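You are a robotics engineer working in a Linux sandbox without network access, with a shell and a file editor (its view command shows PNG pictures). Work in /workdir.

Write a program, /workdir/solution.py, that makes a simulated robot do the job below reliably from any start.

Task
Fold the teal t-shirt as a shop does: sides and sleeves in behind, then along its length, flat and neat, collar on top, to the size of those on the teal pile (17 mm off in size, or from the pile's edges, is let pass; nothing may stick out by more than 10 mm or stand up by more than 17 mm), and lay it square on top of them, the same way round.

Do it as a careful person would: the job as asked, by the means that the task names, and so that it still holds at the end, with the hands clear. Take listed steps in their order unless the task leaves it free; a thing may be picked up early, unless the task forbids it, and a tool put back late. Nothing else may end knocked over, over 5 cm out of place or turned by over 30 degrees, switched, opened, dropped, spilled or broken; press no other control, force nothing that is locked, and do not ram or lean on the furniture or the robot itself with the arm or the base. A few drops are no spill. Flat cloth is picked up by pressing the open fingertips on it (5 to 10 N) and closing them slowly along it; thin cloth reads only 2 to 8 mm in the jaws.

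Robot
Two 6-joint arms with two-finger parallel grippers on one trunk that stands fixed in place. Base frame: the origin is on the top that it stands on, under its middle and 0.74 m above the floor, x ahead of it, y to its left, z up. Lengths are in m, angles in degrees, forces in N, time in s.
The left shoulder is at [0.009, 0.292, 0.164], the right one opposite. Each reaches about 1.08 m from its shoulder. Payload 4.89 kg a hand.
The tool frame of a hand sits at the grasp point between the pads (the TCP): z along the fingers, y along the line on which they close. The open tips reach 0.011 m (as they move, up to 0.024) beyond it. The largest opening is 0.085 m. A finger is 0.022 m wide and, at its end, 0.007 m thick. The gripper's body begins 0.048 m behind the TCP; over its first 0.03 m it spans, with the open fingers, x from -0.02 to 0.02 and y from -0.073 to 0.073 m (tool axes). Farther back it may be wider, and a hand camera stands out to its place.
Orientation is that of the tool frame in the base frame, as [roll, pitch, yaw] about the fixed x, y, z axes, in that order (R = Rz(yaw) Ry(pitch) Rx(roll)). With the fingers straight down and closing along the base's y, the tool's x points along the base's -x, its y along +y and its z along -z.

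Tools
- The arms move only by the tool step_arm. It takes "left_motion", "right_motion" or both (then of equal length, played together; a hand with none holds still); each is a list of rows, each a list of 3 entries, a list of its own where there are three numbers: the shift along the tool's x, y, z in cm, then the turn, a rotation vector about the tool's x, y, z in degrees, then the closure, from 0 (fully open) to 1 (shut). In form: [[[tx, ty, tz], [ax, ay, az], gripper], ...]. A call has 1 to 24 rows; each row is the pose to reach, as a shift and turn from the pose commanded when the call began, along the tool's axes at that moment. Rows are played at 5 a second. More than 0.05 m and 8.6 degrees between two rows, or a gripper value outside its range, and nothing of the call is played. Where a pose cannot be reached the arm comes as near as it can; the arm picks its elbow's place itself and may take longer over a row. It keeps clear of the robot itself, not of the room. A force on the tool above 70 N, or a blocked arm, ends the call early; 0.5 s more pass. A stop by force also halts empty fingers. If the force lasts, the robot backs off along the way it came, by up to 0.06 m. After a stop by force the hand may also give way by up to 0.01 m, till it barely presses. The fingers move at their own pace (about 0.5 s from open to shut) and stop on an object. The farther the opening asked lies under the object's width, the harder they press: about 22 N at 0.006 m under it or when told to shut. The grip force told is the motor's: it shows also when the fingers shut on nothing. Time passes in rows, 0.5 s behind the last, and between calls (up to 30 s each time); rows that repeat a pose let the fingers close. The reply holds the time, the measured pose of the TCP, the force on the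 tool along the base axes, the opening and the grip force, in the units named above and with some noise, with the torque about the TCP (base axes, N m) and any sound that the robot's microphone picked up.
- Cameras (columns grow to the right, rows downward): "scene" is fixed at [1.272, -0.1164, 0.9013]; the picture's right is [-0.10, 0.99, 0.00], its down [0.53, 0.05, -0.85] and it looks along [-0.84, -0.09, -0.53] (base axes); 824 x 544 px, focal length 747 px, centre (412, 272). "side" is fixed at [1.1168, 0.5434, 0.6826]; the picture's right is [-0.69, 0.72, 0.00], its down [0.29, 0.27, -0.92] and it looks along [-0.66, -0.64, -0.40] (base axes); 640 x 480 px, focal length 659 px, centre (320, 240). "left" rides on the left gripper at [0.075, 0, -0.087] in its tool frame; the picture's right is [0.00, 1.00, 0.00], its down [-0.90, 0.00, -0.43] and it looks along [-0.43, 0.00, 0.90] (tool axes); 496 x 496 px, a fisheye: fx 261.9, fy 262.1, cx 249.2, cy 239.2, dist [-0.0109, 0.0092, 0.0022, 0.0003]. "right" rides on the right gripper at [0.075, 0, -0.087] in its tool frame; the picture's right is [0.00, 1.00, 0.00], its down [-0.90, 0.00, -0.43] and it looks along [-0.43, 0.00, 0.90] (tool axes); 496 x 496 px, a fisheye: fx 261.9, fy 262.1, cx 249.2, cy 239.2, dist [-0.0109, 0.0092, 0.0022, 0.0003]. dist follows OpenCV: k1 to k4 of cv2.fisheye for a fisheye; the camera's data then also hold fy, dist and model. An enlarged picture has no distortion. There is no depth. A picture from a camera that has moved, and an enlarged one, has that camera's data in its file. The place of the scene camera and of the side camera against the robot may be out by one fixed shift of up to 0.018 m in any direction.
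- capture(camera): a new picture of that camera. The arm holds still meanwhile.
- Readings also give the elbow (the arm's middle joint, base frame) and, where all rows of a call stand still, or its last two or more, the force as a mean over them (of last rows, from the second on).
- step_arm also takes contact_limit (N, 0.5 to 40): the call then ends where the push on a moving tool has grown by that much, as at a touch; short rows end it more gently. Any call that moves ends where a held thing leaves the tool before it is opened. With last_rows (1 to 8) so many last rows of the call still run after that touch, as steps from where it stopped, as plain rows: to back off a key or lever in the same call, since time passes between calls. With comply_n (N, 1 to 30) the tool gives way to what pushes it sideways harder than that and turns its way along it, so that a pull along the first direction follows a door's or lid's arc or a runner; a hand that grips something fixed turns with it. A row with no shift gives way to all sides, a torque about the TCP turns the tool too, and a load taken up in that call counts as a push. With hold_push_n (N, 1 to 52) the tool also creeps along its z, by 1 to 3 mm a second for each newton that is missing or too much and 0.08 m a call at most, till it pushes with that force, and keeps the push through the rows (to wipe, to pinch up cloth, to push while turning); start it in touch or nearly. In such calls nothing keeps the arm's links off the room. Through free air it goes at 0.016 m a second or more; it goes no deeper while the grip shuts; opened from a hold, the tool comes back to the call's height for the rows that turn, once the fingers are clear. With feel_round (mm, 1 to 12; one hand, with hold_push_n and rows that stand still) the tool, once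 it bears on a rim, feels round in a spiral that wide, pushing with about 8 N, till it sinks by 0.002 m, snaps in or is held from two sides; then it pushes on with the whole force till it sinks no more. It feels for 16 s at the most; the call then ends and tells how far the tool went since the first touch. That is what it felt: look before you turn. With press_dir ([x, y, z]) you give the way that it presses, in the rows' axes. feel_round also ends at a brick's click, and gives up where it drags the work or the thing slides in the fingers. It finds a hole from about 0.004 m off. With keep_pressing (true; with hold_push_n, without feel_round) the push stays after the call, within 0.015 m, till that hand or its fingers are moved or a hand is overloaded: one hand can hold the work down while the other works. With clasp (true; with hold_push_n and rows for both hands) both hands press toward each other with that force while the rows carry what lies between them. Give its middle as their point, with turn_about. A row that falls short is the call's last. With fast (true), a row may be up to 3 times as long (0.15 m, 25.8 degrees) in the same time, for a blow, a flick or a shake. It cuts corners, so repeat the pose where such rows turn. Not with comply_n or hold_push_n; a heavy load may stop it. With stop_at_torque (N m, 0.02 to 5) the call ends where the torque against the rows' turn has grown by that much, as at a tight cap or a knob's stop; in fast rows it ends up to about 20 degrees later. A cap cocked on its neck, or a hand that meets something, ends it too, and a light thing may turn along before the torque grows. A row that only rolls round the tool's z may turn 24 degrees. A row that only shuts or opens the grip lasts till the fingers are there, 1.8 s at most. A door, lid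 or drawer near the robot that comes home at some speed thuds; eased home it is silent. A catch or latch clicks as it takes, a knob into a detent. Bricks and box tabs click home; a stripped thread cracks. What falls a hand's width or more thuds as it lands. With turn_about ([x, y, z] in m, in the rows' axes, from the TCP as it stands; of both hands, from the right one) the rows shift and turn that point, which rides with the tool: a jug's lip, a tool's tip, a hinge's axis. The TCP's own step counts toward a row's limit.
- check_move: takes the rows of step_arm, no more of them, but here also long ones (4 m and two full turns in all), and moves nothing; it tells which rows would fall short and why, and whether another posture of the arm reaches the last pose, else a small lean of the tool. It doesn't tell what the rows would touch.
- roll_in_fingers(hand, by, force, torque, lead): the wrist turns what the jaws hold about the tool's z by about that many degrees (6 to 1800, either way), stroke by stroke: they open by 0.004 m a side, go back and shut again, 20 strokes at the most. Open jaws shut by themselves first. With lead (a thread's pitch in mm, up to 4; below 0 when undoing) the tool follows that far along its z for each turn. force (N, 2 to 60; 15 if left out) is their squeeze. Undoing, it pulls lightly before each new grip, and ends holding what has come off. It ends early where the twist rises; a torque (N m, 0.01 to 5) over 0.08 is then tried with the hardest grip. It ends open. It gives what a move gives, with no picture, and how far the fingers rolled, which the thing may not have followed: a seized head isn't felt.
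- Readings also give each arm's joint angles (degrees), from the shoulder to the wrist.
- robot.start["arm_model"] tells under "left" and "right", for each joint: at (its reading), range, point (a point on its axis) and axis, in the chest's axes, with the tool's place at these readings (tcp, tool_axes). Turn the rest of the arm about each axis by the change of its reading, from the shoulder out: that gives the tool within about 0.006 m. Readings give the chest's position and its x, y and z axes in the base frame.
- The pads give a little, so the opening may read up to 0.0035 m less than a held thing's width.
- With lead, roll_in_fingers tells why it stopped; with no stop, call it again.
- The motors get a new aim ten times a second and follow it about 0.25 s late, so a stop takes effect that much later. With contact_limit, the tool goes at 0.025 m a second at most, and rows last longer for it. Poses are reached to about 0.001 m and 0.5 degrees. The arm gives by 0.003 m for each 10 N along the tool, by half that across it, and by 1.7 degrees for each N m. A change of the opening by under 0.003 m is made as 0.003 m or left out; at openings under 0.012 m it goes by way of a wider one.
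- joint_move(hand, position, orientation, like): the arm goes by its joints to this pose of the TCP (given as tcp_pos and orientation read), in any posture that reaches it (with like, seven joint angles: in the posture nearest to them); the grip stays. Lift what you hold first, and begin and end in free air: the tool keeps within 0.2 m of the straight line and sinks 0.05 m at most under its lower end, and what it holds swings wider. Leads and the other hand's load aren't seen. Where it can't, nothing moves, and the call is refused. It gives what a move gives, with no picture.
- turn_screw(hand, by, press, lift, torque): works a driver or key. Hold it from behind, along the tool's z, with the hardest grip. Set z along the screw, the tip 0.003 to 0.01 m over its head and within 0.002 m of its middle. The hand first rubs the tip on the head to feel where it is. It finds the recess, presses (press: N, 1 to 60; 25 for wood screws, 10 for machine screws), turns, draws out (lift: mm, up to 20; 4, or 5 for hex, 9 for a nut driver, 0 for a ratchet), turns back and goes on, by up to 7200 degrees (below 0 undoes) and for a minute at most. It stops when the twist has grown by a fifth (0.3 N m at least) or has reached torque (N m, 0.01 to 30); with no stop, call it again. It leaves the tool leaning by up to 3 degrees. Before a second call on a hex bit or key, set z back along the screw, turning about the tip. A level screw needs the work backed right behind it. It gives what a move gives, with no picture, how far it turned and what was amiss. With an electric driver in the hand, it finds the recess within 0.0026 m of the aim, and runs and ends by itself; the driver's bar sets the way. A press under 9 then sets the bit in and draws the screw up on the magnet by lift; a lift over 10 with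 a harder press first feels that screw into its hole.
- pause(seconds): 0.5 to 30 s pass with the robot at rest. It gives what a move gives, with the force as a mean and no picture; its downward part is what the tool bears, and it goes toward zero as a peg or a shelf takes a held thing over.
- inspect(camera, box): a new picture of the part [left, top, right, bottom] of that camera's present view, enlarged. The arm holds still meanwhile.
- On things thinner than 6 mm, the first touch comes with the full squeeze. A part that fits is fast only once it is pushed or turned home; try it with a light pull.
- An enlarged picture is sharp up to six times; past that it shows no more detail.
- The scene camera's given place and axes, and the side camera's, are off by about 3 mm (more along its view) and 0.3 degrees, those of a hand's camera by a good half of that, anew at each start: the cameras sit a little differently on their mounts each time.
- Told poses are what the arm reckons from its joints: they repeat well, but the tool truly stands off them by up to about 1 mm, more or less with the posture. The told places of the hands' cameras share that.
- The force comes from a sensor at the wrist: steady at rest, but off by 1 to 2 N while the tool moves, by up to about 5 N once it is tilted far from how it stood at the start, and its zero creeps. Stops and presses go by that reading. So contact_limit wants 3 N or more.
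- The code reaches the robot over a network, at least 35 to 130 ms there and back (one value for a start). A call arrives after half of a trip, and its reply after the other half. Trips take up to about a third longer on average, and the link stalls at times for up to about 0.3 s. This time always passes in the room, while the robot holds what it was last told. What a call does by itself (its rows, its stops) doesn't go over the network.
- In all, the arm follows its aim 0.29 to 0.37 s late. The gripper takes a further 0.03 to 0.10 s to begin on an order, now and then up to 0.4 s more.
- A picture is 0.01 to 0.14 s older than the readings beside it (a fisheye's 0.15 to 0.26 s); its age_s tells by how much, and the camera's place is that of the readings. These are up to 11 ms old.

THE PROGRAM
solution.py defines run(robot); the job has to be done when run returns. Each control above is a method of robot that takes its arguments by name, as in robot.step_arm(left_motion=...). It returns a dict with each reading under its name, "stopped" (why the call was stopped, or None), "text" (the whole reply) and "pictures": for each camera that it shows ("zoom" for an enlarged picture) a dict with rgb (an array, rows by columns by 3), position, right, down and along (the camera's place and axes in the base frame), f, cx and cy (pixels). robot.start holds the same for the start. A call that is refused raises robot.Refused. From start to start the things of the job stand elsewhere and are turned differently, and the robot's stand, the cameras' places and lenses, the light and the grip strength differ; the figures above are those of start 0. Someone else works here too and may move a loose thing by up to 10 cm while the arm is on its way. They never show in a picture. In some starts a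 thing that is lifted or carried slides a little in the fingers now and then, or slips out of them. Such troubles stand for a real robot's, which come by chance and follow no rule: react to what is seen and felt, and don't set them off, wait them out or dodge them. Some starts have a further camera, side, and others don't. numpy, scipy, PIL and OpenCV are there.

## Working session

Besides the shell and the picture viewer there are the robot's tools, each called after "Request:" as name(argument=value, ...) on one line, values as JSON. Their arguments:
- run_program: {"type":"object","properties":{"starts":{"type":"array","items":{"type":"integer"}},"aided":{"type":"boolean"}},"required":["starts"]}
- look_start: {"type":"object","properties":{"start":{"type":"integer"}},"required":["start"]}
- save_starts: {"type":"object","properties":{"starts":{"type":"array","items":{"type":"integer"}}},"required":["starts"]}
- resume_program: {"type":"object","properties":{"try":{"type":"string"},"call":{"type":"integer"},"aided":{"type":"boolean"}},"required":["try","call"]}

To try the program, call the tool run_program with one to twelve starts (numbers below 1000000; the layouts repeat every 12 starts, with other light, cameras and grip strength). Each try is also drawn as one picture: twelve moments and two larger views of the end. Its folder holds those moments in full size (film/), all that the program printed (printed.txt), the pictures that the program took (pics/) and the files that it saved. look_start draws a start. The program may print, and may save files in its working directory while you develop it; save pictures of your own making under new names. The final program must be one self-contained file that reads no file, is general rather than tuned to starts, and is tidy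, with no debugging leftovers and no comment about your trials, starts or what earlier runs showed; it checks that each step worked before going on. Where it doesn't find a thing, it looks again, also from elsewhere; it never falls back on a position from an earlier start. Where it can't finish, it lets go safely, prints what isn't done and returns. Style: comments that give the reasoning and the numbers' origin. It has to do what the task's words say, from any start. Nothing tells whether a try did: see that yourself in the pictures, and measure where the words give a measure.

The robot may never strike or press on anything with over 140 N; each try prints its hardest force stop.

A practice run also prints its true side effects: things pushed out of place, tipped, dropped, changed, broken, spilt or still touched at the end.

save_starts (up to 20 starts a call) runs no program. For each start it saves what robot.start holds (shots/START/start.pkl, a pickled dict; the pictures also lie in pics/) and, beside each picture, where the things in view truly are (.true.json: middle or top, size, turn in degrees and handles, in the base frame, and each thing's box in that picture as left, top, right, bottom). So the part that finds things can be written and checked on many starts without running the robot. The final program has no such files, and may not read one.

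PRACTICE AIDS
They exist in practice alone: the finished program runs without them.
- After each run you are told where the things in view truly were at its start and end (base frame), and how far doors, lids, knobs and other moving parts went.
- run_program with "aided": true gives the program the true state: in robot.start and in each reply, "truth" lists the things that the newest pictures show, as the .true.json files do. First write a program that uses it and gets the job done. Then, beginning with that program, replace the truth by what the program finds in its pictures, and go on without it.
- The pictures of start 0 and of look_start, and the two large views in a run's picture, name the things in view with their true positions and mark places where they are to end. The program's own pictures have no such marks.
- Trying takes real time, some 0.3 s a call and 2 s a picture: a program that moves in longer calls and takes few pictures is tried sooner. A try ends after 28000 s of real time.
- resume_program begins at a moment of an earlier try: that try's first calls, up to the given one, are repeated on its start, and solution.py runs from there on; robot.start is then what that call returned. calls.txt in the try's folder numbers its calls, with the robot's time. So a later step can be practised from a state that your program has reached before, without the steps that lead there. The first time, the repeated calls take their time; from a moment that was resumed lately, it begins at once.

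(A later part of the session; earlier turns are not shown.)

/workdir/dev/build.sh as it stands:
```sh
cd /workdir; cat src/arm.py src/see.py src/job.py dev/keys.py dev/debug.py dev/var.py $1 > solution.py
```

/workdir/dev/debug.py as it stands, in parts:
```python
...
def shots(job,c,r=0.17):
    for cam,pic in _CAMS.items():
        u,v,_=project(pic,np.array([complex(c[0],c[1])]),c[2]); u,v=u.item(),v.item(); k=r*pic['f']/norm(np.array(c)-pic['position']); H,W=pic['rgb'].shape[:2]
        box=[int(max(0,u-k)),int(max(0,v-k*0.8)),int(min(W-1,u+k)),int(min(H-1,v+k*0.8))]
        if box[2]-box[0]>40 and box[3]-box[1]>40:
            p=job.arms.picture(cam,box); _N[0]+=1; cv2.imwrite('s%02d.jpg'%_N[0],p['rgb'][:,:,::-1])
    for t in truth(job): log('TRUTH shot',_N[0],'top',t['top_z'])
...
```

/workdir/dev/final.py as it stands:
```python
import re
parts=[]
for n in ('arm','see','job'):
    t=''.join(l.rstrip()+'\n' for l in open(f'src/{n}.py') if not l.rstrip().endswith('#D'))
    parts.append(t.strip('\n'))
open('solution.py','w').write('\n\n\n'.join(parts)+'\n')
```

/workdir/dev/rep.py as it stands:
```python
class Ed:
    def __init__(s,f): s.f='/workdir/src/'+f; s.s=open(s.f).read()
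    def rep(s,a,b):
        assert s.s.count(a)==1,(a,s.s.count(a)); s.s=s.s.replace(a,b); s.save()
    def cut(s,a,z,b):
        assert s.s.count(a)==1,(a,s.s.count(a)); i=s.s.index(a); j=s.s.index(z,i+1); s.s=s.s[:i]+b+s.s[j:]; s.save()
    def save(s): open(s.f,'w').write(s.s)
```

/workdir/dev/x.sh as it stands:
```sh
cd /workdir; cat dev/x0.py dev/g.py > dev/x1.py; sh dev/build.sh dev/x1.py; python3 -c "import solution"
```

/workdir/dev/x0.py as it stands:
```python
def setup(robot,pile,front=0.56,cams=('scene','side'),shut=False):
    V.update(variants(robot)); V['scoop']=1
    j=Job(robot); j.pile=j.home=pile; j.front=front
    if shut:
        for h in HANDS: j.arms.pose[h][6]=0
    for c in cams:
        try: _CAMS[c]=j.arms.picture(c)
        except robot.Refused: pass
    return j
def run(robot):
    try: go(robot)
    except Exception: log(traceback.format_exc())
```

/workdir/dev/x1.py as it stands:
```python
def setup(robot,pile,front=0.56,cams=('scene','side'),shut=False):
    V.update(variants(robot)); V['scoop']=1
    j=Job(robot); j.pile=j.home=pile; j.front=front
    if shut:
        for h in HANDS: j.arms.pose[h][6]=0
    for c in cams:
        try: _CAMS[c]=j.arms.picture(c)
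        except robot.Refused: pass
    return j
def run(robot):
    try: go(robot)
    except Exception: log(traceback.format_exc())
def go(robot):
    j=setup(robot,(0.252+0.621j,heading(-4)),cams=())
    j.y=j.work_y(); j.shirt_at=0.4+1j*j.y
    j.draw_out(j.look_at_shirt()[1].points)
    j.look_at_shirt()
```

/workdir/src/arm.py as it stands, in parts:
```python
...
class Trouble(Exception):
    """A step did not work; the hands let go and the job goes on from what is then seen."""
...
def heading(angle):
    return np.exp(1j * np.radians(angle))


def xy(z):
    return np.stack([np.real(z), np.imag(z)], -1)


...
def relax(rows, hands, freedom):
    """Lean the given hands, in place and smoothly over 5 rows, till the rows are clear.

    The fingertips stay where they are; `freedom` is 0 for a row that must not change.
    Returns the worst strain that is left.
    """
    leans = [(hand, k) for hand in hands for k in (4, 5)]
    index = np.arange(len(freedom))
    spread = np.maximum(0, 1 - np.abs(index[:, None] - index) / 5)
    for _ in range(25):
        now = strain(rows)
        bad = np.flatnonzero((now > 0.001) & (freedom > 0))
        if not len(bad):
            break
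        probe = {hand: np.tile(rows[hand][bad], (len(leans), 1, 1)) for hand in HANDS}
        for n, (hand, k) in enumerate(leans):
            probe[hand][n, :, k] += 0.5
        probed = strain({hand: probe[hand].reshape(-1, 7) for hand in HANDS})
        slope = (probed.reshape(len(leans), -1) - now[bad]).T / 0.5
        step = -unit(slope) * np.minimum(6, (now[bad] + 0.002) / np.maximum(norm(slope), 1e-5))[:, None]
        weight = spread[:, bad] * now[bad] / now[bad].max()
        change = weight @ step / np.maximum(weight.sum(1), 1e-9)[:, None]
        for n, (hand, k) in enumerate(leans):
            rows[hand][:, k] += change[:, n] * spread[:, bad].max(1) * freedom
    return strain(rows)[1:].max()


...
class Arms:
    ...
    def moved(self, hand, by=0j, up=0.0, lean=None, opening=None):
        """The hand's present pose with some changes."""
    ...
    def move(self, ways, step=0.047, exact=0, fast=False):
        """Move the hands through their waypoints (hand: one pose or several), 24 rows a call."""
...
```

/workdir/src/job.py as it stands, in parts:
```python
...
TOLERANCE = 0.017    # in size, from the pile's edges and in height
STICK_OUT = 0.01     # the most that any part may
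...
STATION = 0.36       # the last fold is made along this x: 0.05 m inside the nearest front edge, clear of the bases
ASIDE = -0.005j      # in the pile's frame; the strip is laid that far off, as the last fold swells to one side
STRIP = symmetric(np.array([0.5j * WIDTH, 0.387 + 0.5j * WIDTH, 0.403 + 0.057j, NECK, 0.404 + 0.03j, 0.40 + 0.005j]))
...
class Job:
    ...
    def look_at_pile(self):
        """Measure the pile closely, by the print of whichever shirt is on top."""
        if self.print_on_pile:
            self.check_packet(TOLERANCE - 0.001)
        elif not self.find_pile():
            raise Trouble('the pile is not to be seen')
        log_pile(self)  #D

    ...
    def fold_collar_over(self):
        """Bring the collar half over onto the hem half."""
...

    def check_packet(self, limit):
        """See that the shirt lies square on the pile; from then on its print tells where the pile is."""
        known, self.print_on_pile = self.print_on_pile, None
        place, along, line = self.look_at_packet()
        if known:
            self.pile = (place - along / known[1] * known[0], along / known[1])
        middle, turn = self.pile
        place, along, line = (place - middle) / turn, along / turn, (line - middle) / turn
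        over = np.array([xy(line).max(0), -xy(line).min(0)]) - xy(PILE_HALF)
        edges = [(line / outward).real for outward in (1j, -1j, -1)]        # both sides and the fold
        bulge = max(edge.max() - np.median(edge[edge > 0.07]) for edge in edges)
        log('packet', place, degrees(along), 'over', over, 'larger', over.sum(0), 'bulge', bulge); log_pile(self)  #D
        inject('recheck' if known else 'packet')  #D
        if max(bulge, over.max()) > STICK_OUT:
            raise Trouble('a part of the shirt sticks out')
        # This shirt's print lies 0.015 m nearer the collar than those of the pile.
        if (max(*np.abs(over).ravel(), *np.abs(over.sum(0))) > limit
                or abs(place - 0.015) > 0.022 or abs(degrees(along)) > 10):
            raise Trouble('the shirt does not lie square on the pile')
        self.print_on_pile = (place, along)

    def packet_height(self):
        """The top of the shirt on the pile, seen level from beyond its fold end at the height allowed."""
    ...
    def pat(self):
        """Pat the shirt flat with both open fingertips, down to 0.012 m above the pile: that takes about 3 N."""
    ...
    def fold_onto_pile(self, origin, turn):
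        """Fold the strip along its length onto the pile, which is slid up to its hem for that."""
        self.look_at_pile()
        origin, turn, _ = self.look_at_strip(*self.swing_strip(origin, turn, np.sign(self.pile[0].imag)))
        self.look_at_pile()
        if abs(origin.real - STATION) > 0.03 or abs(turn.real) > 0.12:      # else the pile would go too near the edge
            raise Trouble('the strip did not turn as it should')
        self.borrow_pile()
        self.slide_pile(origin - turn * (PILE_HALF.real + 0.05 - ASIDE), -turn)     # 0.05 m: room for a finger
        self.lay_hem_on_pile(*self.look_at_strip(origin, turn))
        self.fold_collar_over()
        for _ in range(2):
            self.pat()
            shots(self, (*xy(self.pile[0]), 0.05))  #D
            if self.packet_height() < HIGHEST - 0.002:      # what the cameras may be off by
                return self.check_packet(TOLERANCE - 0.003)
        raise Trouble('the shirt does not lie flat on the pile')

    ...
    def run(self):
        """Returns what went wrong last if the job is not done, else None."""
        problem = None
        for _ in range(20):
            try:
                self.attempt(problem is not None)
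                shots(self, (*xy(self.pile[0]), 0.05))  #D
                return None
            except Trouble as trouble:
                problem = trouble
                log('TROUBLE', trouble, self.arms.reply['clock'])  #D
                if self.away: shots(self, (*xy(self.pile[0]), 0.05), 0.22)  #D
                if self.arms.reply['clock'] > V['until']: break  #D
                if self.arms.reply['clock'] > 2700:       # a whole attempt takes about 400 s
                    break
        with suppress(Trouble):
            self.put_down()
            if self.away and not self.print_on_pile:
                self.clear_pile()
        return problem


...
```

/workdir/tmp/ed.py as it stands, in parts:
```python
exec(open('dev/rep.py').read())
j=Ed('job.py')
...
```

```bash
cd /workdir; python3 - <<'E'
exec(open('dev/rep.py').read()); j=Ed('job.py')
j.rep("""ASIDE = -0.005j ""","""PATIENCE = 3600      # s after which no new attempt is begun; a whole one takes about 400 s
ASIDE = -0.005j """)
j.rep("self.check_packet(TOLERANCE - 0.001)","self.check_packet(0.001)")
j.rep("return self.check_packet(TOLERANCE - 0.003)","return self.check_packet(0.003)")
j.rep('''    def check_packet(self, limit):
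        """See that the shirt lies square on the pile; from then on its print tells where the pile is."""
''','''    def check_packet(self, margin):
        """See that the shirt lies square on the pile; from then on its print tells where the pile is.

        While there is ample time to fold it again, the tolerance is cut by `margin` for what the camera
        may be off by, and an edge that overhangs the pile counts as sticking out.
        """
        strict = self.arms.reply['clock'] < PATIENCE / 2
''')
j.rep("if max(bulge, over.max()) > STICK_OUT:","if bulge > STICK_OUT or strict and over.max() > STICK_OUT:")
j.rep("*np.abs(over.sum(0))) > limit\n","*np.abs(over.sum(0))) > TOLERANCE - strict * margin\n")
j.rep("""> 2700:       # a whole attempt takes about 400 s""","""> PATIENCE:""")
j.rep("for _ in range(20):\n            try:","for _ in range(25):\n            try:")
E
cat > dev/g.py <<'E'
def go(robot):
    j=setup(robot,(0.351+0.131j,heading(93.9)),cams=())
    j.home=(0.261+0.658j,heading(6.5)); j.away=True
    j.fold_collar_over()
    j.pat()
    shots(j,(*xy(j.pile[0]),0.05))
    j.packet_height()
    j.check_packet(0.003)
E
sh dev/x.sh
```

```text
(no output)
```

Request:
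resume_program(try="042_start211", call=200, aided=true)

```text
start 211: the program ran to its end; ended at 407 s after 24 calls; force stops 0; side effects: shirt pile was pushed out of place; picture: runs/052_start211/film.png
truly, at the start (base frame, m): teal t-shirt middle [0.311, 0.309, 0.032], its own corners (two of the hem, then the upper outer ends) [[0.224, 0.303, 0.002], [0.303, 0.314, 0.002], [0.349, 0.206, 0.001], [0.261, 0.389, 0.001]], the middle of its top edge [0.397, 0.273, 0.002], 20% lying open; folded teal t-shirt middle [0.264, 0.654, 0.031], turned -84.0 degrees; folded teal t-shirt middle [0.276, 0.663, 0.01], turned -87.0 degrees
truly, at the end (base frame, m): teal t-shirt middle [0.356, 0.118, 0.052], its own corners (two of the hem, then the upper outer ends) [[0.298, 0.195, 0.05], [0.374, 0.189, 0.051], [0.351, 0.154, 0.049], [0.414, 0.144, 0.056]], the middle of its top edge [0.354, 0.239, 0.043], 30% lying open; folded teal t-shirt middle [0.356, 0.131, 0.031], turned 4.0 degrees; folded teal t-shirt middle [0.35, 0.143, 0.01], turned 1.0 degrees
```

```bash
cd /workdir; cut -c1-250 runs/052_start211/log.txt; ls runs/052_start211
```

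```text
  step 24 t 356.2 real 761  err 0.001 (r (0.443 -0.029 0.378) [0.0, -0.4, -0.3] 0.0394) (l (0.408 0.481 0.313) [0.0, -0.3, -0.1] 0.0413) top (0.061)
  step 3 t 357.4 real 762  err 0.001 (r (0.445 -0.069 0.403) [-0.3, -0.3, 0.5] 0.0394) (l (0.420 0.499 0.324) [-0.3, -0.1, 0.2] 0.0413) top (0.061)
TRUTH view 1 t 357.4 ((0.303 0.203 0.053) (0.377 0.191 0.052) (0.311 -0.097 0.019) (0.412 -0.109 0.014)) (0.352 -0.211 0.002) top 0.061 open 0.520 rect (0.412 0.156)
pile 0.351+0.131j 93.9 (((0.356 0.131 0.031) 93.0))
EDGES foot 0.349+0.193j -90.1 sides -93/91 -88/89 -88/86 -85/85 -81/84 ends 198/400 196/411 192/399 190/413 187/397
beyond 0.240 0.986 -0.237+0.018j -3.964
  step 23 t 363.2 real 768  err 0.002 (l (0.276 -0.202 0.041) [-0.3, -0.5, 0.2] 0.0371) (r (0.415 -0.203 0.041) [-0.5, 0.2, 0.7] 0.0363) top (0.061)
  step 1 t 364.0 real 771  err 0.001 (l (0.276 -0.202 0.027) [-0.5, 0.7, 3.3] 0.0371) (r (0.415 -0.203 0.028) [-0.4, 0.5, 2.0] 0.0363) top (0.061)
  step 1 t 364.9 real 775  err 0.002 (l (0.276 -0.202 0.027) [-0.3, 0.5, 7.3] 0.0374) (r (0.415 -0.203 0.027) [-1.6, 1.1, 8.4] 0.0363) top (0.061)
  step 5 t 367.1 real 787  err 0.001 (l (0.276 -0.184 0.028) [0.4, -1.2, 4.8] 0.0020) (r (0.421 -0.186 0.028) [-1.3, -1.4, 6.0] 0.0039) top (0.060)
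pinched ((left 0.002 4.600) (right 0.004 5.300))
reach 0.197 (0.005+0.070j -0.005-0.070j)
  step 5 t 368.9 real 796  err 0.002 (l (0.301 -0.127 0.109) [0.5, -0.9, 0.1] 0.0020) (r (0.447 -0.130 0.110) [-0.4, -0.3, 0.2] 0.0035) top (0.095)
  step 5 t 370.9 real 807  err 0.001 (l (0.285 0.216 0.097) [0.3, 0.6, -0.2] 0.0020) (r (0.423 0.234 0.098) [-2.6, -3.4, 0.3] 0.0035) top (0.088)
  step 2 t 372.0 real 813  err 0.001 (l (0.282 0.217 0.081) [0.3, 0.8, 0.3] 0.0020) (r (0.421 0.236 0.082) [-1.5, -1.8, 0.5] 0.0035) top (0.081)
  step 4 t 373.4 real 819  err 0.001 (l (0.282 0.255 0.140) [-0.5, 0.2, -0.7] 0.0378) (r (0.422 0.268 0.143) [-0.4, -1.7, -0.5] 0.0398) top (0.080)
  step 20 t 378.2 real 822  err 0.002 (r (0.421 -0.501 0.322) [-0.7, -0.1, 0.6] 0.0398) top (0.080)
  step 24 t 383.6 real 833  err 0.001 (l (0.387 0.049 0.106) [-0.1, 0.1, 0.2] 0.0846) top (0.072)
  step 24 t 389.2 real 849  err 0.001 (l (0.379 0.159 0.063) [-0.4, -0.4, 1.5] 0.0850) top (0.071)
  step 20 t 393.8 real 862  err 0.001 (l (0.375 0.209 0.156) [0.1, 0.0, 0.1] 0.0846) top (0.072)
TRUTH shot 1 top 0.061
  step 11 t 396.7 real 864  err 0.001 (l (0.420 0.499 0.325) [-0.4, -0.6, 0.0] 0.0406) top (0.072)
  step 17 t 400.7 real 865  err 0.001 (r (0.366 -0.085 0.072) [-1.4, 1.2, 1.4] 0.0846) top (0.072)
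  step 3 t 402.1 real 869  err 0.001 (r (0.366 -0.086 0.172) [-2.0, 0.6, 1.2] 0.0846) top (0.072)
HEIGHT 0.070 (0.072)
  step 16 t 406.8 real 871  err 0.002 (l (0.432 0.132 0.323) [0.2, 0.0, -0.1] 0.0406) (r (0.421 -0.501 0.322) [-0.6, -0.7, 0.4] 0.0402) top (0.072)
TRUTH view 2 t 406.8 ((0.298 0.195 0.050) (0.374 0.189 0.051) (0.351 0.154 0.049) (0.414 0.144 0.056)) (0.354 0.239 0.043) top 0.072 open 0.300 rect (0.219 0.186)
EDGES placed 0.364+0.017j 94.0 sides -83/102 -86/99 -91/100 -94/104 -93/105 ends -5/211 -3/229 -4/217 -1/230 0/214
FINAL top 0.072 corners (0.105+0.079j -0.113+0.101j -0.119-0.085j 0.098-0.086j) own (0.068+0.053j 0.057-0.022j 0.023+0.003j 0.009-0.059j) pile moved -0.000-0.005j
packet 0.013+0.001j -0.788 over ((0.001 0.006) (0.006 0.006)) larger (0.007 0.012) bulge 0.007
pile 0.351+0.131j 93.9 (((0.356 0.131 0.031) 94.0) ((0.350 0.143 0.010) 91.0))
calls.txt
film
film.png
h01.jpg
log.txt
pics
printed.txt
solution.py
v01.jpg
v02.jpg
```

```bash
cd /workdir; cat > dev/g.py <<'E'
def go(robot):
    j=setup(robot,(0.351+0.131j,heading(93.9)),cams=())
    j.home=(0.261+0.658j,heading(6.5)); j.away=True
    real=j.over_pile
    def once(path,holds,**o):
        j.over_pile=real
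        real([path[0],(path[0][0]+0.02,0.015,-10)],holds,**o)
        a=j.arms
        a.move({'left':[a.moved('left',opening=0.03),a.moved('left',up=0.02,opening=0.03),a.moved('left',up=0.02,opening=0.03),a.moved('left',up=0.02,opening=0)]})
        raise Trouble('dropped')
    j.over_pile=once
    j.fold_collar_over()
    j.pat()
    shots(j,(*xy(j.pile[0]),0.05))
    j.packet_height()
    j.check_packet(0.003)
E
sh dev/x.sh
```

```text
(no output)
```

Request:
resume_program(try="042_start211", call=200, aided=true)

```text
start 211: the program ran to its end; ended at 427 s after 36 calls; force stops 0; side effects: shirt pile was pushed out of place; picture: runs/053_start211/film.png
truly, at the start (base frame, m): teal t-shirt middle [0.311, 0.309, 0.032], its own corners (two of the hem, then the upper outer ends) [[0.224, 0.303, 0.002], [0.303, 0.314, 0.002], [0.349, 0.206, 0.001], [0.261, 0.389, 0.001]], the middle of its top edge [0.397, 0.273, 0.002], 20% lying open; folded teal t-shirt middle [0.264, 0.654, 0.031], turned -84.0 degrees; folded teal t-shirt middle [0.276, 0.663, 0.01], turned -87.0 degrees
truly, at the end (base frame, m): teal t-shirt middle [0.352, 0.119, 0.053], its own corners (two of the hem, then the upper outer ends) [[0.298, 0.196, 0.05], [0.375, 0.188, 0.05], [0.369, 0.165, 0.049], [0.401, 0.141, 0.058]], the middle of its top edge [0.348, 0.239, 0.043], 29% lying open; folded teal t-shirt middle [0.356, 0.131, 0.031], turned 4.0 degrees; folded teal t-shirt middle [0.35, 0.143, 0.01], turned 1.0 degrees
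```

```bash
cd /workdir; cut -c1-250 runs/053_start211/log.txt; ls runs/053_start211; sed -n 1,30p dev/mont.py
```

```text
  step 24 t 356.2 real 7  err 0.001 (r (0.443 -0.029 0.378) [0.0, -0.3, -0.1] 0.0394) (l (0.408 0.482 0.313) [-0.1, -0.3, 0.0] 0.0413) top (0.061)
  step 3 t 357.4 real 8  err 0.001 (r (0.445 -0.069 0.403) [-0.6, -0.6, 0.5] 0.0394) (l (0.419 0.500 0.324) [-0.4, -0.3, -0.1] 0.0413) top (0.061)
TRUTH view 1 t 357.4 ((0.303 0.203 0.053) (0.377 0.191 0.052) (0.311 -0.097 0.019) (0.412 -0.109 0.014)) (0.352 -0.211 0.002) top 0.061 open 0.520 rect (0.412 0.156)
pile 0.351+0.131j 93.9 (((0.356 0.131 0.031) 93.0))
EDGES foot 0.349+0.192j -89.9 sides -93/91 -88/89 -87/86 -86/85 -82/85 ends 197/399 194/410 191/399 189/413 186/397
beyond 0.241 0.987 -0.239+0.018j -3.848
  step 23 t 363.1 real 13  err 0.002 (l (0.276 -0.203 0.041) [-0.2, -0.4, 0.1] 0.0371) (r (0.416 -0.204 0.042) [-0.3, 0.1, 0.9] 0.0363) top (0.061)
  step 1 t 364.1 real 17  err 0.001 (l (0.276 -0.203 0.027) [-0.1, 0.5, 3.8] 0.0371) (r (0.415 -0.204 0.027) [-0.7, 0.2, 1.8] 0.0363) top (0.061)
  step 1 t 364.9 real 21  err 0.002 (l (0.276 -0.204 0.027) [0.0, 0.2, 6.7] 0.0374) (r (0.415 -0.204 0.027) [-1.5, 0.2, 7.8] 0.0363) top (0.061)
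  step 5 t 367.2 real 32  err 0.002 (l (0.276 -0.186 0.028) [0.1, -1.5, 4.7] 0.0020) (r (0.421 -0.188 0.028) [-1.0, -1.1, 6.0] 0.0035) top (0.060)
pinched ((left 0.002 4.600) (right 0.004 5.100))
reach 0.199 (0.005+0.070j -0.005-0.070j)
  step 3 t 368.6 real 39  err 0.002 (l (0.304 -0.167 0.079) [0.3, -0.3, 0.1] 0.0020) (r (0.450 -0.169 0.080) [-0.8, 0.0, 0.1] 0.0035) top (0.064)
  step 4 t 370.7 real 47  err 0.002 (l (0.303 -0.166 0.099) [0.1, -0.2, -0.2] 0.0000) top (0.063)
SLIP at the shoulders
  step 4 t 372.1 real 53  err 0.002 (l (0.277 -0.185 0.034) [0.2, -0.2, 0.6] 0.0000) (r (0.421 -0.187 0.034) [0.0, -0.3, 0.8] 0.0035) top (0.060)
  step 4 t 373.6 real 58  err 0.002 (l (0.276 -0.221 0.094) [-0.5, 0.0, -0.1] 0.0359) (r (0.421 -0.222 0.094) [-0.4, -0.5, 0.2] 0.0398) top (0.060)
  step 24 t 379.1 real 61  err 0.001 (r (0.438 -0.115 0.346) [-0.5, -0.2, 0.3] 0.0398) (l (0.398 0.392 0.300) [-0.2, -0.1, -0.3] 0.0386) top (0.060)
  step 6 t 380.9 real 61  err 0.001 (r (0.446 -0.069 0.403) [0.6, -0.6, 0.6] 0.0398) (l (0.420 0.500 0.325) [-0.1, -0.3, 0.2] 0.0386) top (0.060)
TRUTH view 2 t 380.9 ((0.299 0.196 0.052) (0.375 0.189 0.053) (0.327 -0.100 0.018) (0.429 -0.103 0.014)) (0.384 -0.198 0.002) top 0.060 open 0.510 rect (0.403 0.145)
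pile 0.351+0.131j 93.9 (((0.356 0.131 0.031) 94.0))
EDGES foot 0.325+0.198j -82.5 sides -88/97 -86/92 -87/90 -85/86 -83/78 ends 194/398 196/413 199/398 203/408 204/384
beyond 0.232 0.967 -0.231+0.003j 3.590
  step 19 t 385.6 real 66  err 0.003 (l (0.303 -0.200 0.039) [-0.1, -0.2, 0.4] 0.0421) (r (0.451 -0.182 0.040) [-0.1, -0.5, 1.1] 0.0429) top (0.060)
  step 1 t 386.5 real 69  err 0.001 (l (0.304 -0.201 0.027) [-0.4, 0.4, 4.1] 0.0421) (r (0.451 -0.181 0.026) [0.0, 0.5, 0.7] 0.0429) top (0.060)
  step 1 t 387.3 real 72  err 0.002 (l (0.304 -0.202 0.026) [0.0, 0.2, 5.9] 0.0425) (r (0.451 -0.182 0.025) [-1.9, -0.9, 7.3] 0.0433) top (0.060)
  step 5 t 388.9 real 80  err 0.002 (l (0.301 -0.181 0.029) [0.2, -1.9, 7.2] 0.0043) (r (0.445 -0.162 0.027) [-0.1, -1.4, 6.0] 0.0043) top (0.060)
pinched ((left 0.004 6.800) (right 0.004 4.900))
reach 0.186 (-0.004+0.070j 0.004-0.070j)
  step 5 t 390.8 real 91  err 0.002 (l (0.300 -0.125 0.108) [-0.1, -0.4, 0.1] 0.0035) (r (0.446 -0.109 0.110) [0.0, -0.4, 1.2] 0.0039) top (0.110)
  step 5 t 392.6 real 102  err 0.001 (l (0.284 0.218 0.094) [0.0, -0.1, -0.3] 0.0035) (r (0.424 0.214 0.098) [-1.3, -1.7, 0.7] 0.0039) top (0.112)
  step 2 t 393.7 real 107  err 0.001 (l (0.283 0.219 0.080) [-0.5, -0.3, 1.1] 0.0035) (r (0.423 0.217 0.083) [-1.6, -1.6, 1.1] 0.0039) top (0.097)
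  step 4 t 395.1 real 113  err 0.001 (l (0.282 0.256 0.139) [-0.2, 0.2, -0.8] 0.0398) (r (0.422 0.252 0.143) [-1.6, -1.2, 0.5] 0.0402) top (0.079)
  step 17 t 399.2 real 115  err 0.002 (r (0.420 -0.501 0.323) [-0.7, 0.0, 1.1] 0.0402) top (0.079)
  step 24 t 404.6 real 124  err 0.002 (l (0.387 0.049 0.105) [-0.3, -0.1, -0.3] 0.0850) top (0.078)
  step 24 t 410.1 real 138  err 0.001 (l (0.379 0.159 0.106) [-0.2, 0.3, -0.2] 0.0850) top (0.074)
  step 21 t 414.9 real 149  err 0.001 (l (0.375 0.208 0.157) [0.4, 0.2, 0.0] 0.0850) top (0.074)
TRUTH shot 2 top 0.060
  step 11 t 417.8 real 151  err 0.001 (l (0.419 0.499 0.325) [0.0, -0.1, 0.1] 0.0406) top (0.074)
  step 17 t 421.8 real 152  err 0.001 (r (0.366 -0.085 0.072) [-1.9, 0.5, 2.0] 0.0850) top (0.074)
  step 3 t 423.2 real 155  err 0.000 (r (0.366 -0.086 0.172) [-1.3, 1.3, 1.3] 0.0850) top (0.074)
HEIGHT 0.072 (0.074)
  step 16 t 427.3 real 157  err 0.002 (l (0.431 0.130 0.323) [-0.4, 0.0, 0.5] 0.0406) (r (0.420 -0.500 0.323) [-1.7, -0.5, 0.9] 0.0402) top (0.074)
TRUTH view 3 t 427.3 ((0.298 0.196 0.050) (0.375 0.188 0.050) (0.369 0.165 0.049) (0.401 0.141 0.058)) (0.348 0.239 0.043) top 0.074 open 0.290 rect (0.216 0.185)
EDGES placed 0.364+0.017j 94.0 sides -82/104 -81/100 -83/101 -84/103 -80/104 ends 0/196 -2/228 -3/216 -1/231 0/215
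FINAL top 0.074 corners (0.103+0.083j -0.112+0.102j -0.110-0.083j 0.123-0.052j) own (0.069+0.053j 0.056-0.023j 0.033-0.015j 0.007-0.046j) pile moved -0.000-0.005j
packet 0.016+0.004j 0.520 over ((0.002 0.005) (0.004 -0.004)) larger (0.006 0.001) bulge 0.004
pile 0.351+0.131j 93.9 (((0.356 0.131 0.031) 94.0) ((0.350 0.143 0.010) 91.0))
calls.txt
film
film.png
h02.jpg
log.txt
pics
printed.txt
solution.py
v01.jpg
v02.jpg
v03.jpg
import sys,cv2,numpy as np,os,glob
def mont(files,out,cols=3,h=496):
    ims=[]
    for f in files:
        im=cv2.imread(f); im=cv2.resize(im,(int(im.shape[1]*h/im.shape[0]),h),interpolation=cv2.INTER_AREA)
        cv2.putText(im,os.path.basename(f)[:-4],(4,16),0,0.5,(0,0,255),1); ims.append(im)
    rows=[np.hstack(ims[i:i+cols]) for i in range(0,len(ims),cols)]
    W=max(r.shape[1] for r in rows)
    cv2.imwrite(out,np.vstack([np.pad(r,((0,0),(0,W-r.shape[1]),(0,0))) for r in rows]))
if __name__=='__main__':
    mont(sys.argv[3:],'/workdir/tmp/a.png',int(sys.argv[1]),int(sys.argv[2]))
```

```bash
cd /workdir; python3 dev/mont.py 3 480 runs/053_start211/v01.jpg runs/053_start211/v02.jpg runs/053_start211/v03.jpg runs/052_start211/v02.jpg runs/053_start211/h02.jpg runs/052_start211/h01.jpg
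```

```text
(no output)
```

View /workdir/tmp/a.png

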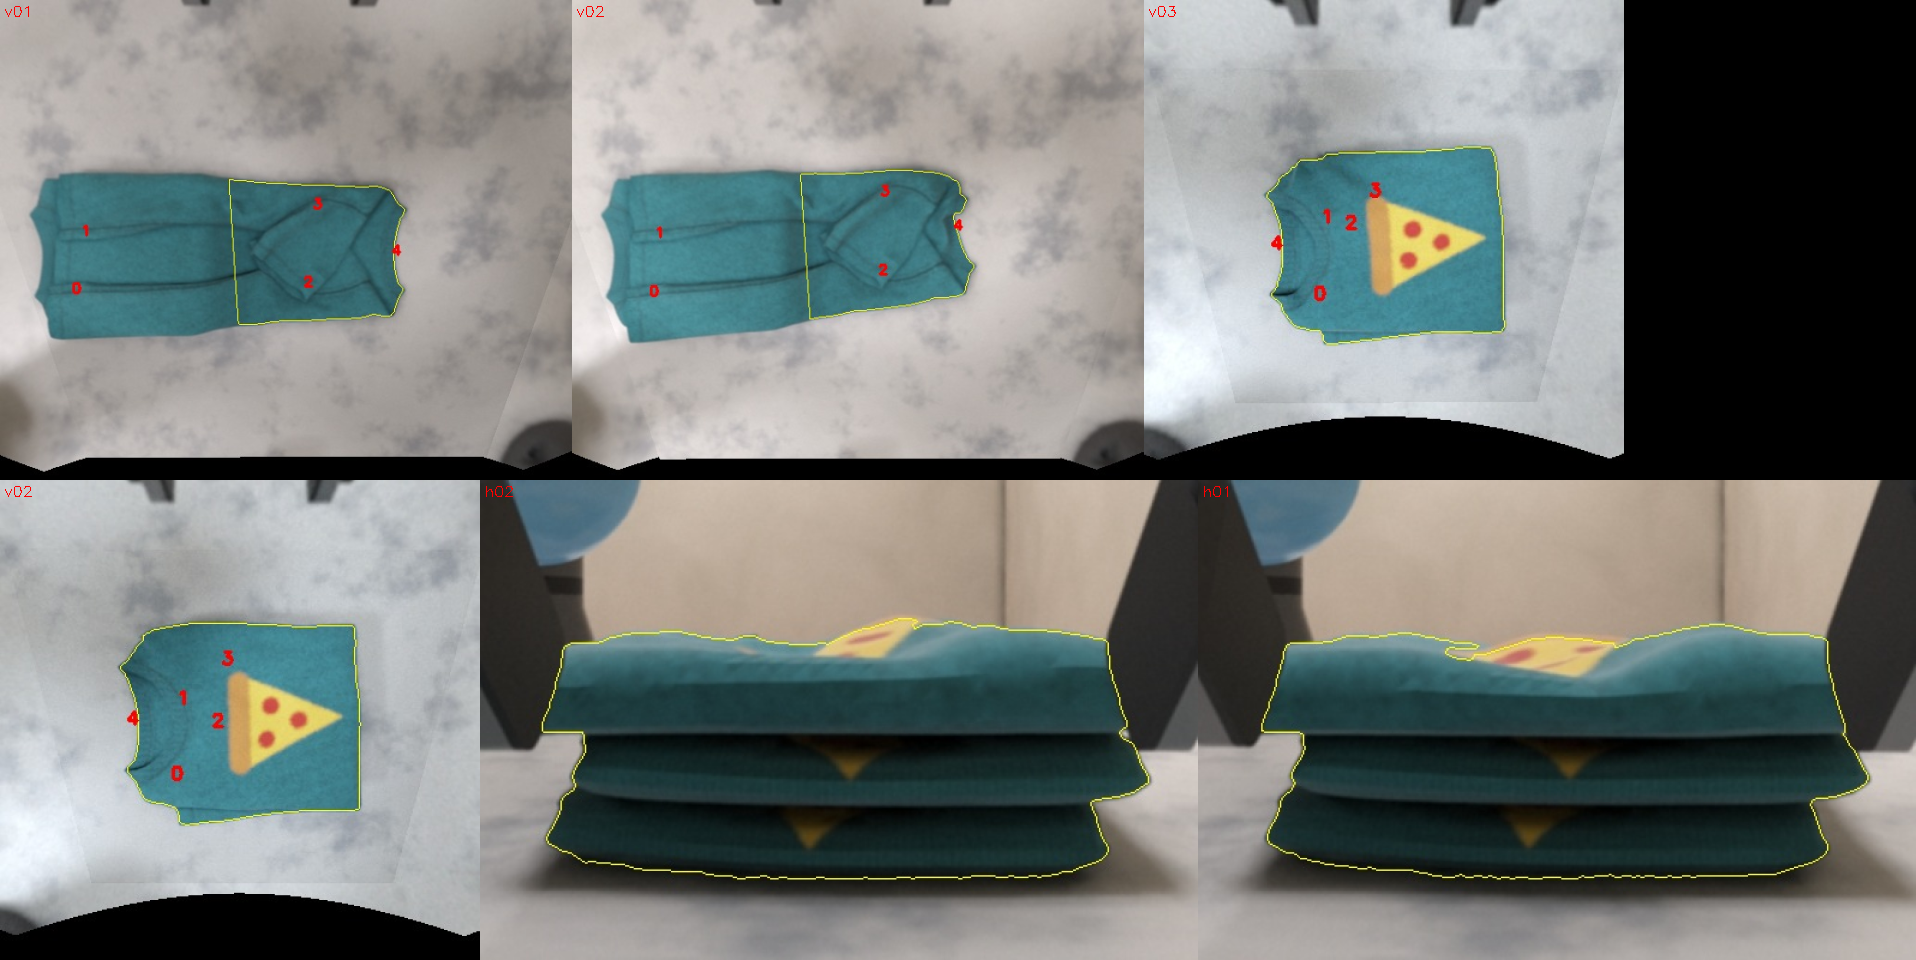

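```bash
cd /workdir; sh dev/build.sh; timeout 400 python3 dev/dry.py 0 4 2>&1 | tail -5; python3 dev/final.py; python3 -c "import solution"; awk 'length>120' solution.py; grep -n "log(\|inject\|#D\|truth\|open(\|V\[" solution.py; wc -l solution.py; python3 -m pyflakes solution.py 2>&1 | head; diff old/solution_044.py solution.py
```

```text
TROUBLE the fingers found nothing to press on 576.4
TROUBLE the fingers found nothing to press on 593.8
TROUBLE the fingers found nothing to press on 611.2
TROUBLE the fingers found nothing to press on 628.6
TROUBLE the fingers found nothing to press on 646.0
517:        red, blue = np.log(level[..., 0] / level[..., 1]), np.log(level[..., 2] / level[..., 1])
1450 solution.py
python3.13: No module named pyflakes
368c368,369
<         Jaws that then read under `least` try again, a little wider and deeper.
---
>         Jaws that then read under `least` try again, wider and deeper. Empty ones also lean by 3 degrees
>         (0.002 m): where the inner finger rests on many layers, the outer one passes over the edge.
397c398
<             chosen = {hand: grip + pose(0.004 * inward[hand], 0, opening=0.008)
---
>             chosen = {hand: grip + pose(0.004 * inward[hand], 0, 0, 3 * inward[hand] * (not self.holds(hand)), 0.008)
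686a688
> STICK_OUT = 0.01     # the most that any part may
688a691
> PATIENCE = 3600      # s after which no new attempt is begun; a whole one takes about 400 s
737c740,741
<         self.home = None            # where the pile belongs, while it is slid away from there
---
>         self.home = None            # where the pile belongs
>         self.away = False           # whether it has been slid away from there
784c788
<         on_the_way = np.linspace(middle, self.home[0], 4)[1:] if self.home else []
---
>         on_the_way = np.linspace(middle, self.home[0], 4)[1:] if self.away else []
796c800
<             self.check_packet(TOLERANCE - 0.001)
---
>             self.check_packet(0.001)
843c847
<             if not self.home:
---
>             if not self.away:
1147a1152,1153
>         The folded shirt is uneven: both fingertips only grip it from about 12 N on. Each go may still
>         rumple it, so with it on top 0.02 m and 8 degrees are near enough.
1148a1155
>         slack = 2 if self.print_on_pile else 1
1151c1158
<             if abs(start - middle) < 0.01 and abs(angle) < 4:
---
>             if abs(start - middle) < 0.01 * slack and abs(angle) < 4 * slack:
1164c1171
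<             self.slide({hand: tracks[0][0]}, 5.5)
---
>             self.slide({hand: tracks[0][0]}, 15 if self.print_on_pile else 5.5)
1223c1230
<         self.over_pile([(0.178, 0.008, 0)], holds, step=0.02)
---
>         self.over_pile([(0.182, 0.008, 0)], holds, step=0.02)
1226,1227c1233,1237
<     def fold_collar_over(self):
<         """Bring the collar half, which still lies on the top, over onto the hem half."""
---
>     def lift_shoulders(self, depth):
>         """Pinch the shoulders, which still lie on the top, and lift them; returns what `take_end` does.
> 
>         If one slips out, the other is laid back where it was taken, and None is returned.
>         """
1233,1234c1243,1244
<         # What is left beyond the pile has to reach its far end, with 0.01 m for the bend.
<         if (abs(beyond - 3 * PILE_HALF.real - 0.01) > 0.025 or agreement(off / 2) < 0.7
---
>         # What is left beyond the pile has to reach its far end, with 0.005 m for the bend.
>         if (abs(beyond - 3 * PILE_HALF.real - 0.005) > 0.025 or agreement(off / 2) < 0.7
1237,1239c1247,1263
<         reach, holds = self.take_end(outline, origin, along, 0.029, 0.068, 6)      # on the shoulders
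<         self.over_pile([(-reach - 0.003, 0.0, -10), (0.055 - reach, 0.045, -10)], holds, step=0.025)
<         holds = -np.conj(holds)
---
>         reach, holds = self.take_end(outline, origin, along, depth, 0.068, 6)
>         taken = {hand: self.arms.moved(hand, up=0.008) for hand in HANDS}
>         with suppress(Trouble):
>             self.over_pile([(-reach - 0.003, 0.0, -10), (0.055 - reach, 0.045, -10)], holds, step=0.025)
>             if all(map(self.arms.holds, HANDS)):
>                 return reach, holds
>         self.arms.move(taken, step=0.02)
>         self.arms.let_go(dict.fromkeys(HANDS, along), 0.018, 0.018)
>         return None
> 
>     def fold_collar_over(self):
>         """Bring the collar half over onto the hem half."""
>         lifted = self.lift_shoulders(0.029) or self.lift_shoulders(0.034)
>         if not lifted:
>             raise Trouble('a shoulder slips out of the fingers')
>         # The neck stands 0.03 m beyond the grips, and must not pass the pile's end.
>         reach, holds = min(lifted[0], 2 * PILE_HALF.real - 0.035), -np.conj(lifted[1])
1244c1268
<         self.arms.let_go(dict.fromkeys(HANDS, turn), 0.018, 0.018)
---
>         self.arms.let_go(dict.fromkeys(HANDS, self.pile[1]), 0.018, 0.018)
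1255,1256c1279,1285
<     def check_packet(self, limit):
<         """See that the shirt lies square on the pile; from then on its print tells where the pile is."""
---
>     def check_packet(self, margin):
>         """See that the shirt lies square on the pile; from then on its print tells where the pile is.
> 
>         While there is ample time to fold it again, the tolerance is cut by `margin` for what the camera
>         may be off by, and an edge that overhangs the pile counts as sticking out.
>         """
>         strict = self.arms.reply['clock'] < PATIENCE / 2
1262,1263c1291,1296
<         place, along, line = (place - middle) / turn, along / turn, xy((line - middle) / turn)
<         over = np.array([line.max(0), -line.min(0)]) - xy(PILE_HALF)
---
>         place, along, line = (place - middle) / turn, along / turn, (line - middle) / turn
>         over = np.array([xy(line).max(0), -xy(line).min(0)]) - xy(PILE_HALF)
>         edges = [(line / outward).real for outward in (1j, -1j, -1)]        # both sides and the fold
>         bulge = max(edge.max() - np.median(edge[edge > 0.07]) for edge in edges)
>         if bulge > STICK_OUT or strict and over.max() > STICK_OUT:
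>             raise Trouble('a part of the shirt sticks out')
1265c1298
<         if (max(*np.abs(over).ravel(), *np.abs(over.sum(0))) > limit
---
>         if (max(*np.abs(over).ravel(), *np.abs(over.sum(0))) > TOLERANCE - strict * margin
1288c1321,1325
<         lines = view.outlines(view.pale_teal, 0.005)
---
>         # Seen level, the print has nearly the hue of the wall that shows above it, but it is brighter.
>         height, amid = view.grid.real, np.abs(view.grid.imag) < 0.07
>         wall = np.percentile(view.rgb[amid & (np.abs(height - HIGHEST - 0.015) < 0.005)], 98, axis=0)
>         bright = amid & (height < HIGHEST + 0.01) & (view.rgb > 1.08 * wall)[..., :2].any(-1)
>         lines = view.outlines(view.pale_teal | bright, 0.005)
1311c1348
<         self.home = self.home or self.pile
---
>         self.borrow_pile()
1318c1355
<                 return self.check_packet(TOLERANCE - 0.003)
---
>                 return self.check_packet(0.003)
1320a1358,1363
>     def borrow_pile(self):
>         """Note where the pile has to go back to: where it first stood, unless someone has moved it since."""
>         if not self.away and (self.home is None or abs(self.pile[0] - self.home[0]) > 0.02):
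>             self.home = self.pile
>         self.away = True
> 
1323c1366
<         if self.home:
---
>         if self.away:
1325c1368
<             self.home = None
---
>             self.away = False
1361c1404
<             self.home = self.home or self.pile          # the fingers may drag it
---
>             self.borrow_pile()          # the fingers may drag it
1385c1428
<         for _ in range(20):
---
>         for _ in range(25):
1391c1434
<                 if self.arms.reply['clock'] > 2700:       # a whole attempt takes about 400 s
---
>                 if self.arms.reply['clock'] > PATIENCE:
1395c1438
<             if self.home and not self.print_on_pile:
---
>             if self.away and not self.print_on_pile:
1406c1449
<         if job.home:
---
>         if job.away:
```

```bash
cd /workdir; cp solution.py old/solution_054.py; cp -r src old/src_054
```

```text
(no output)
```

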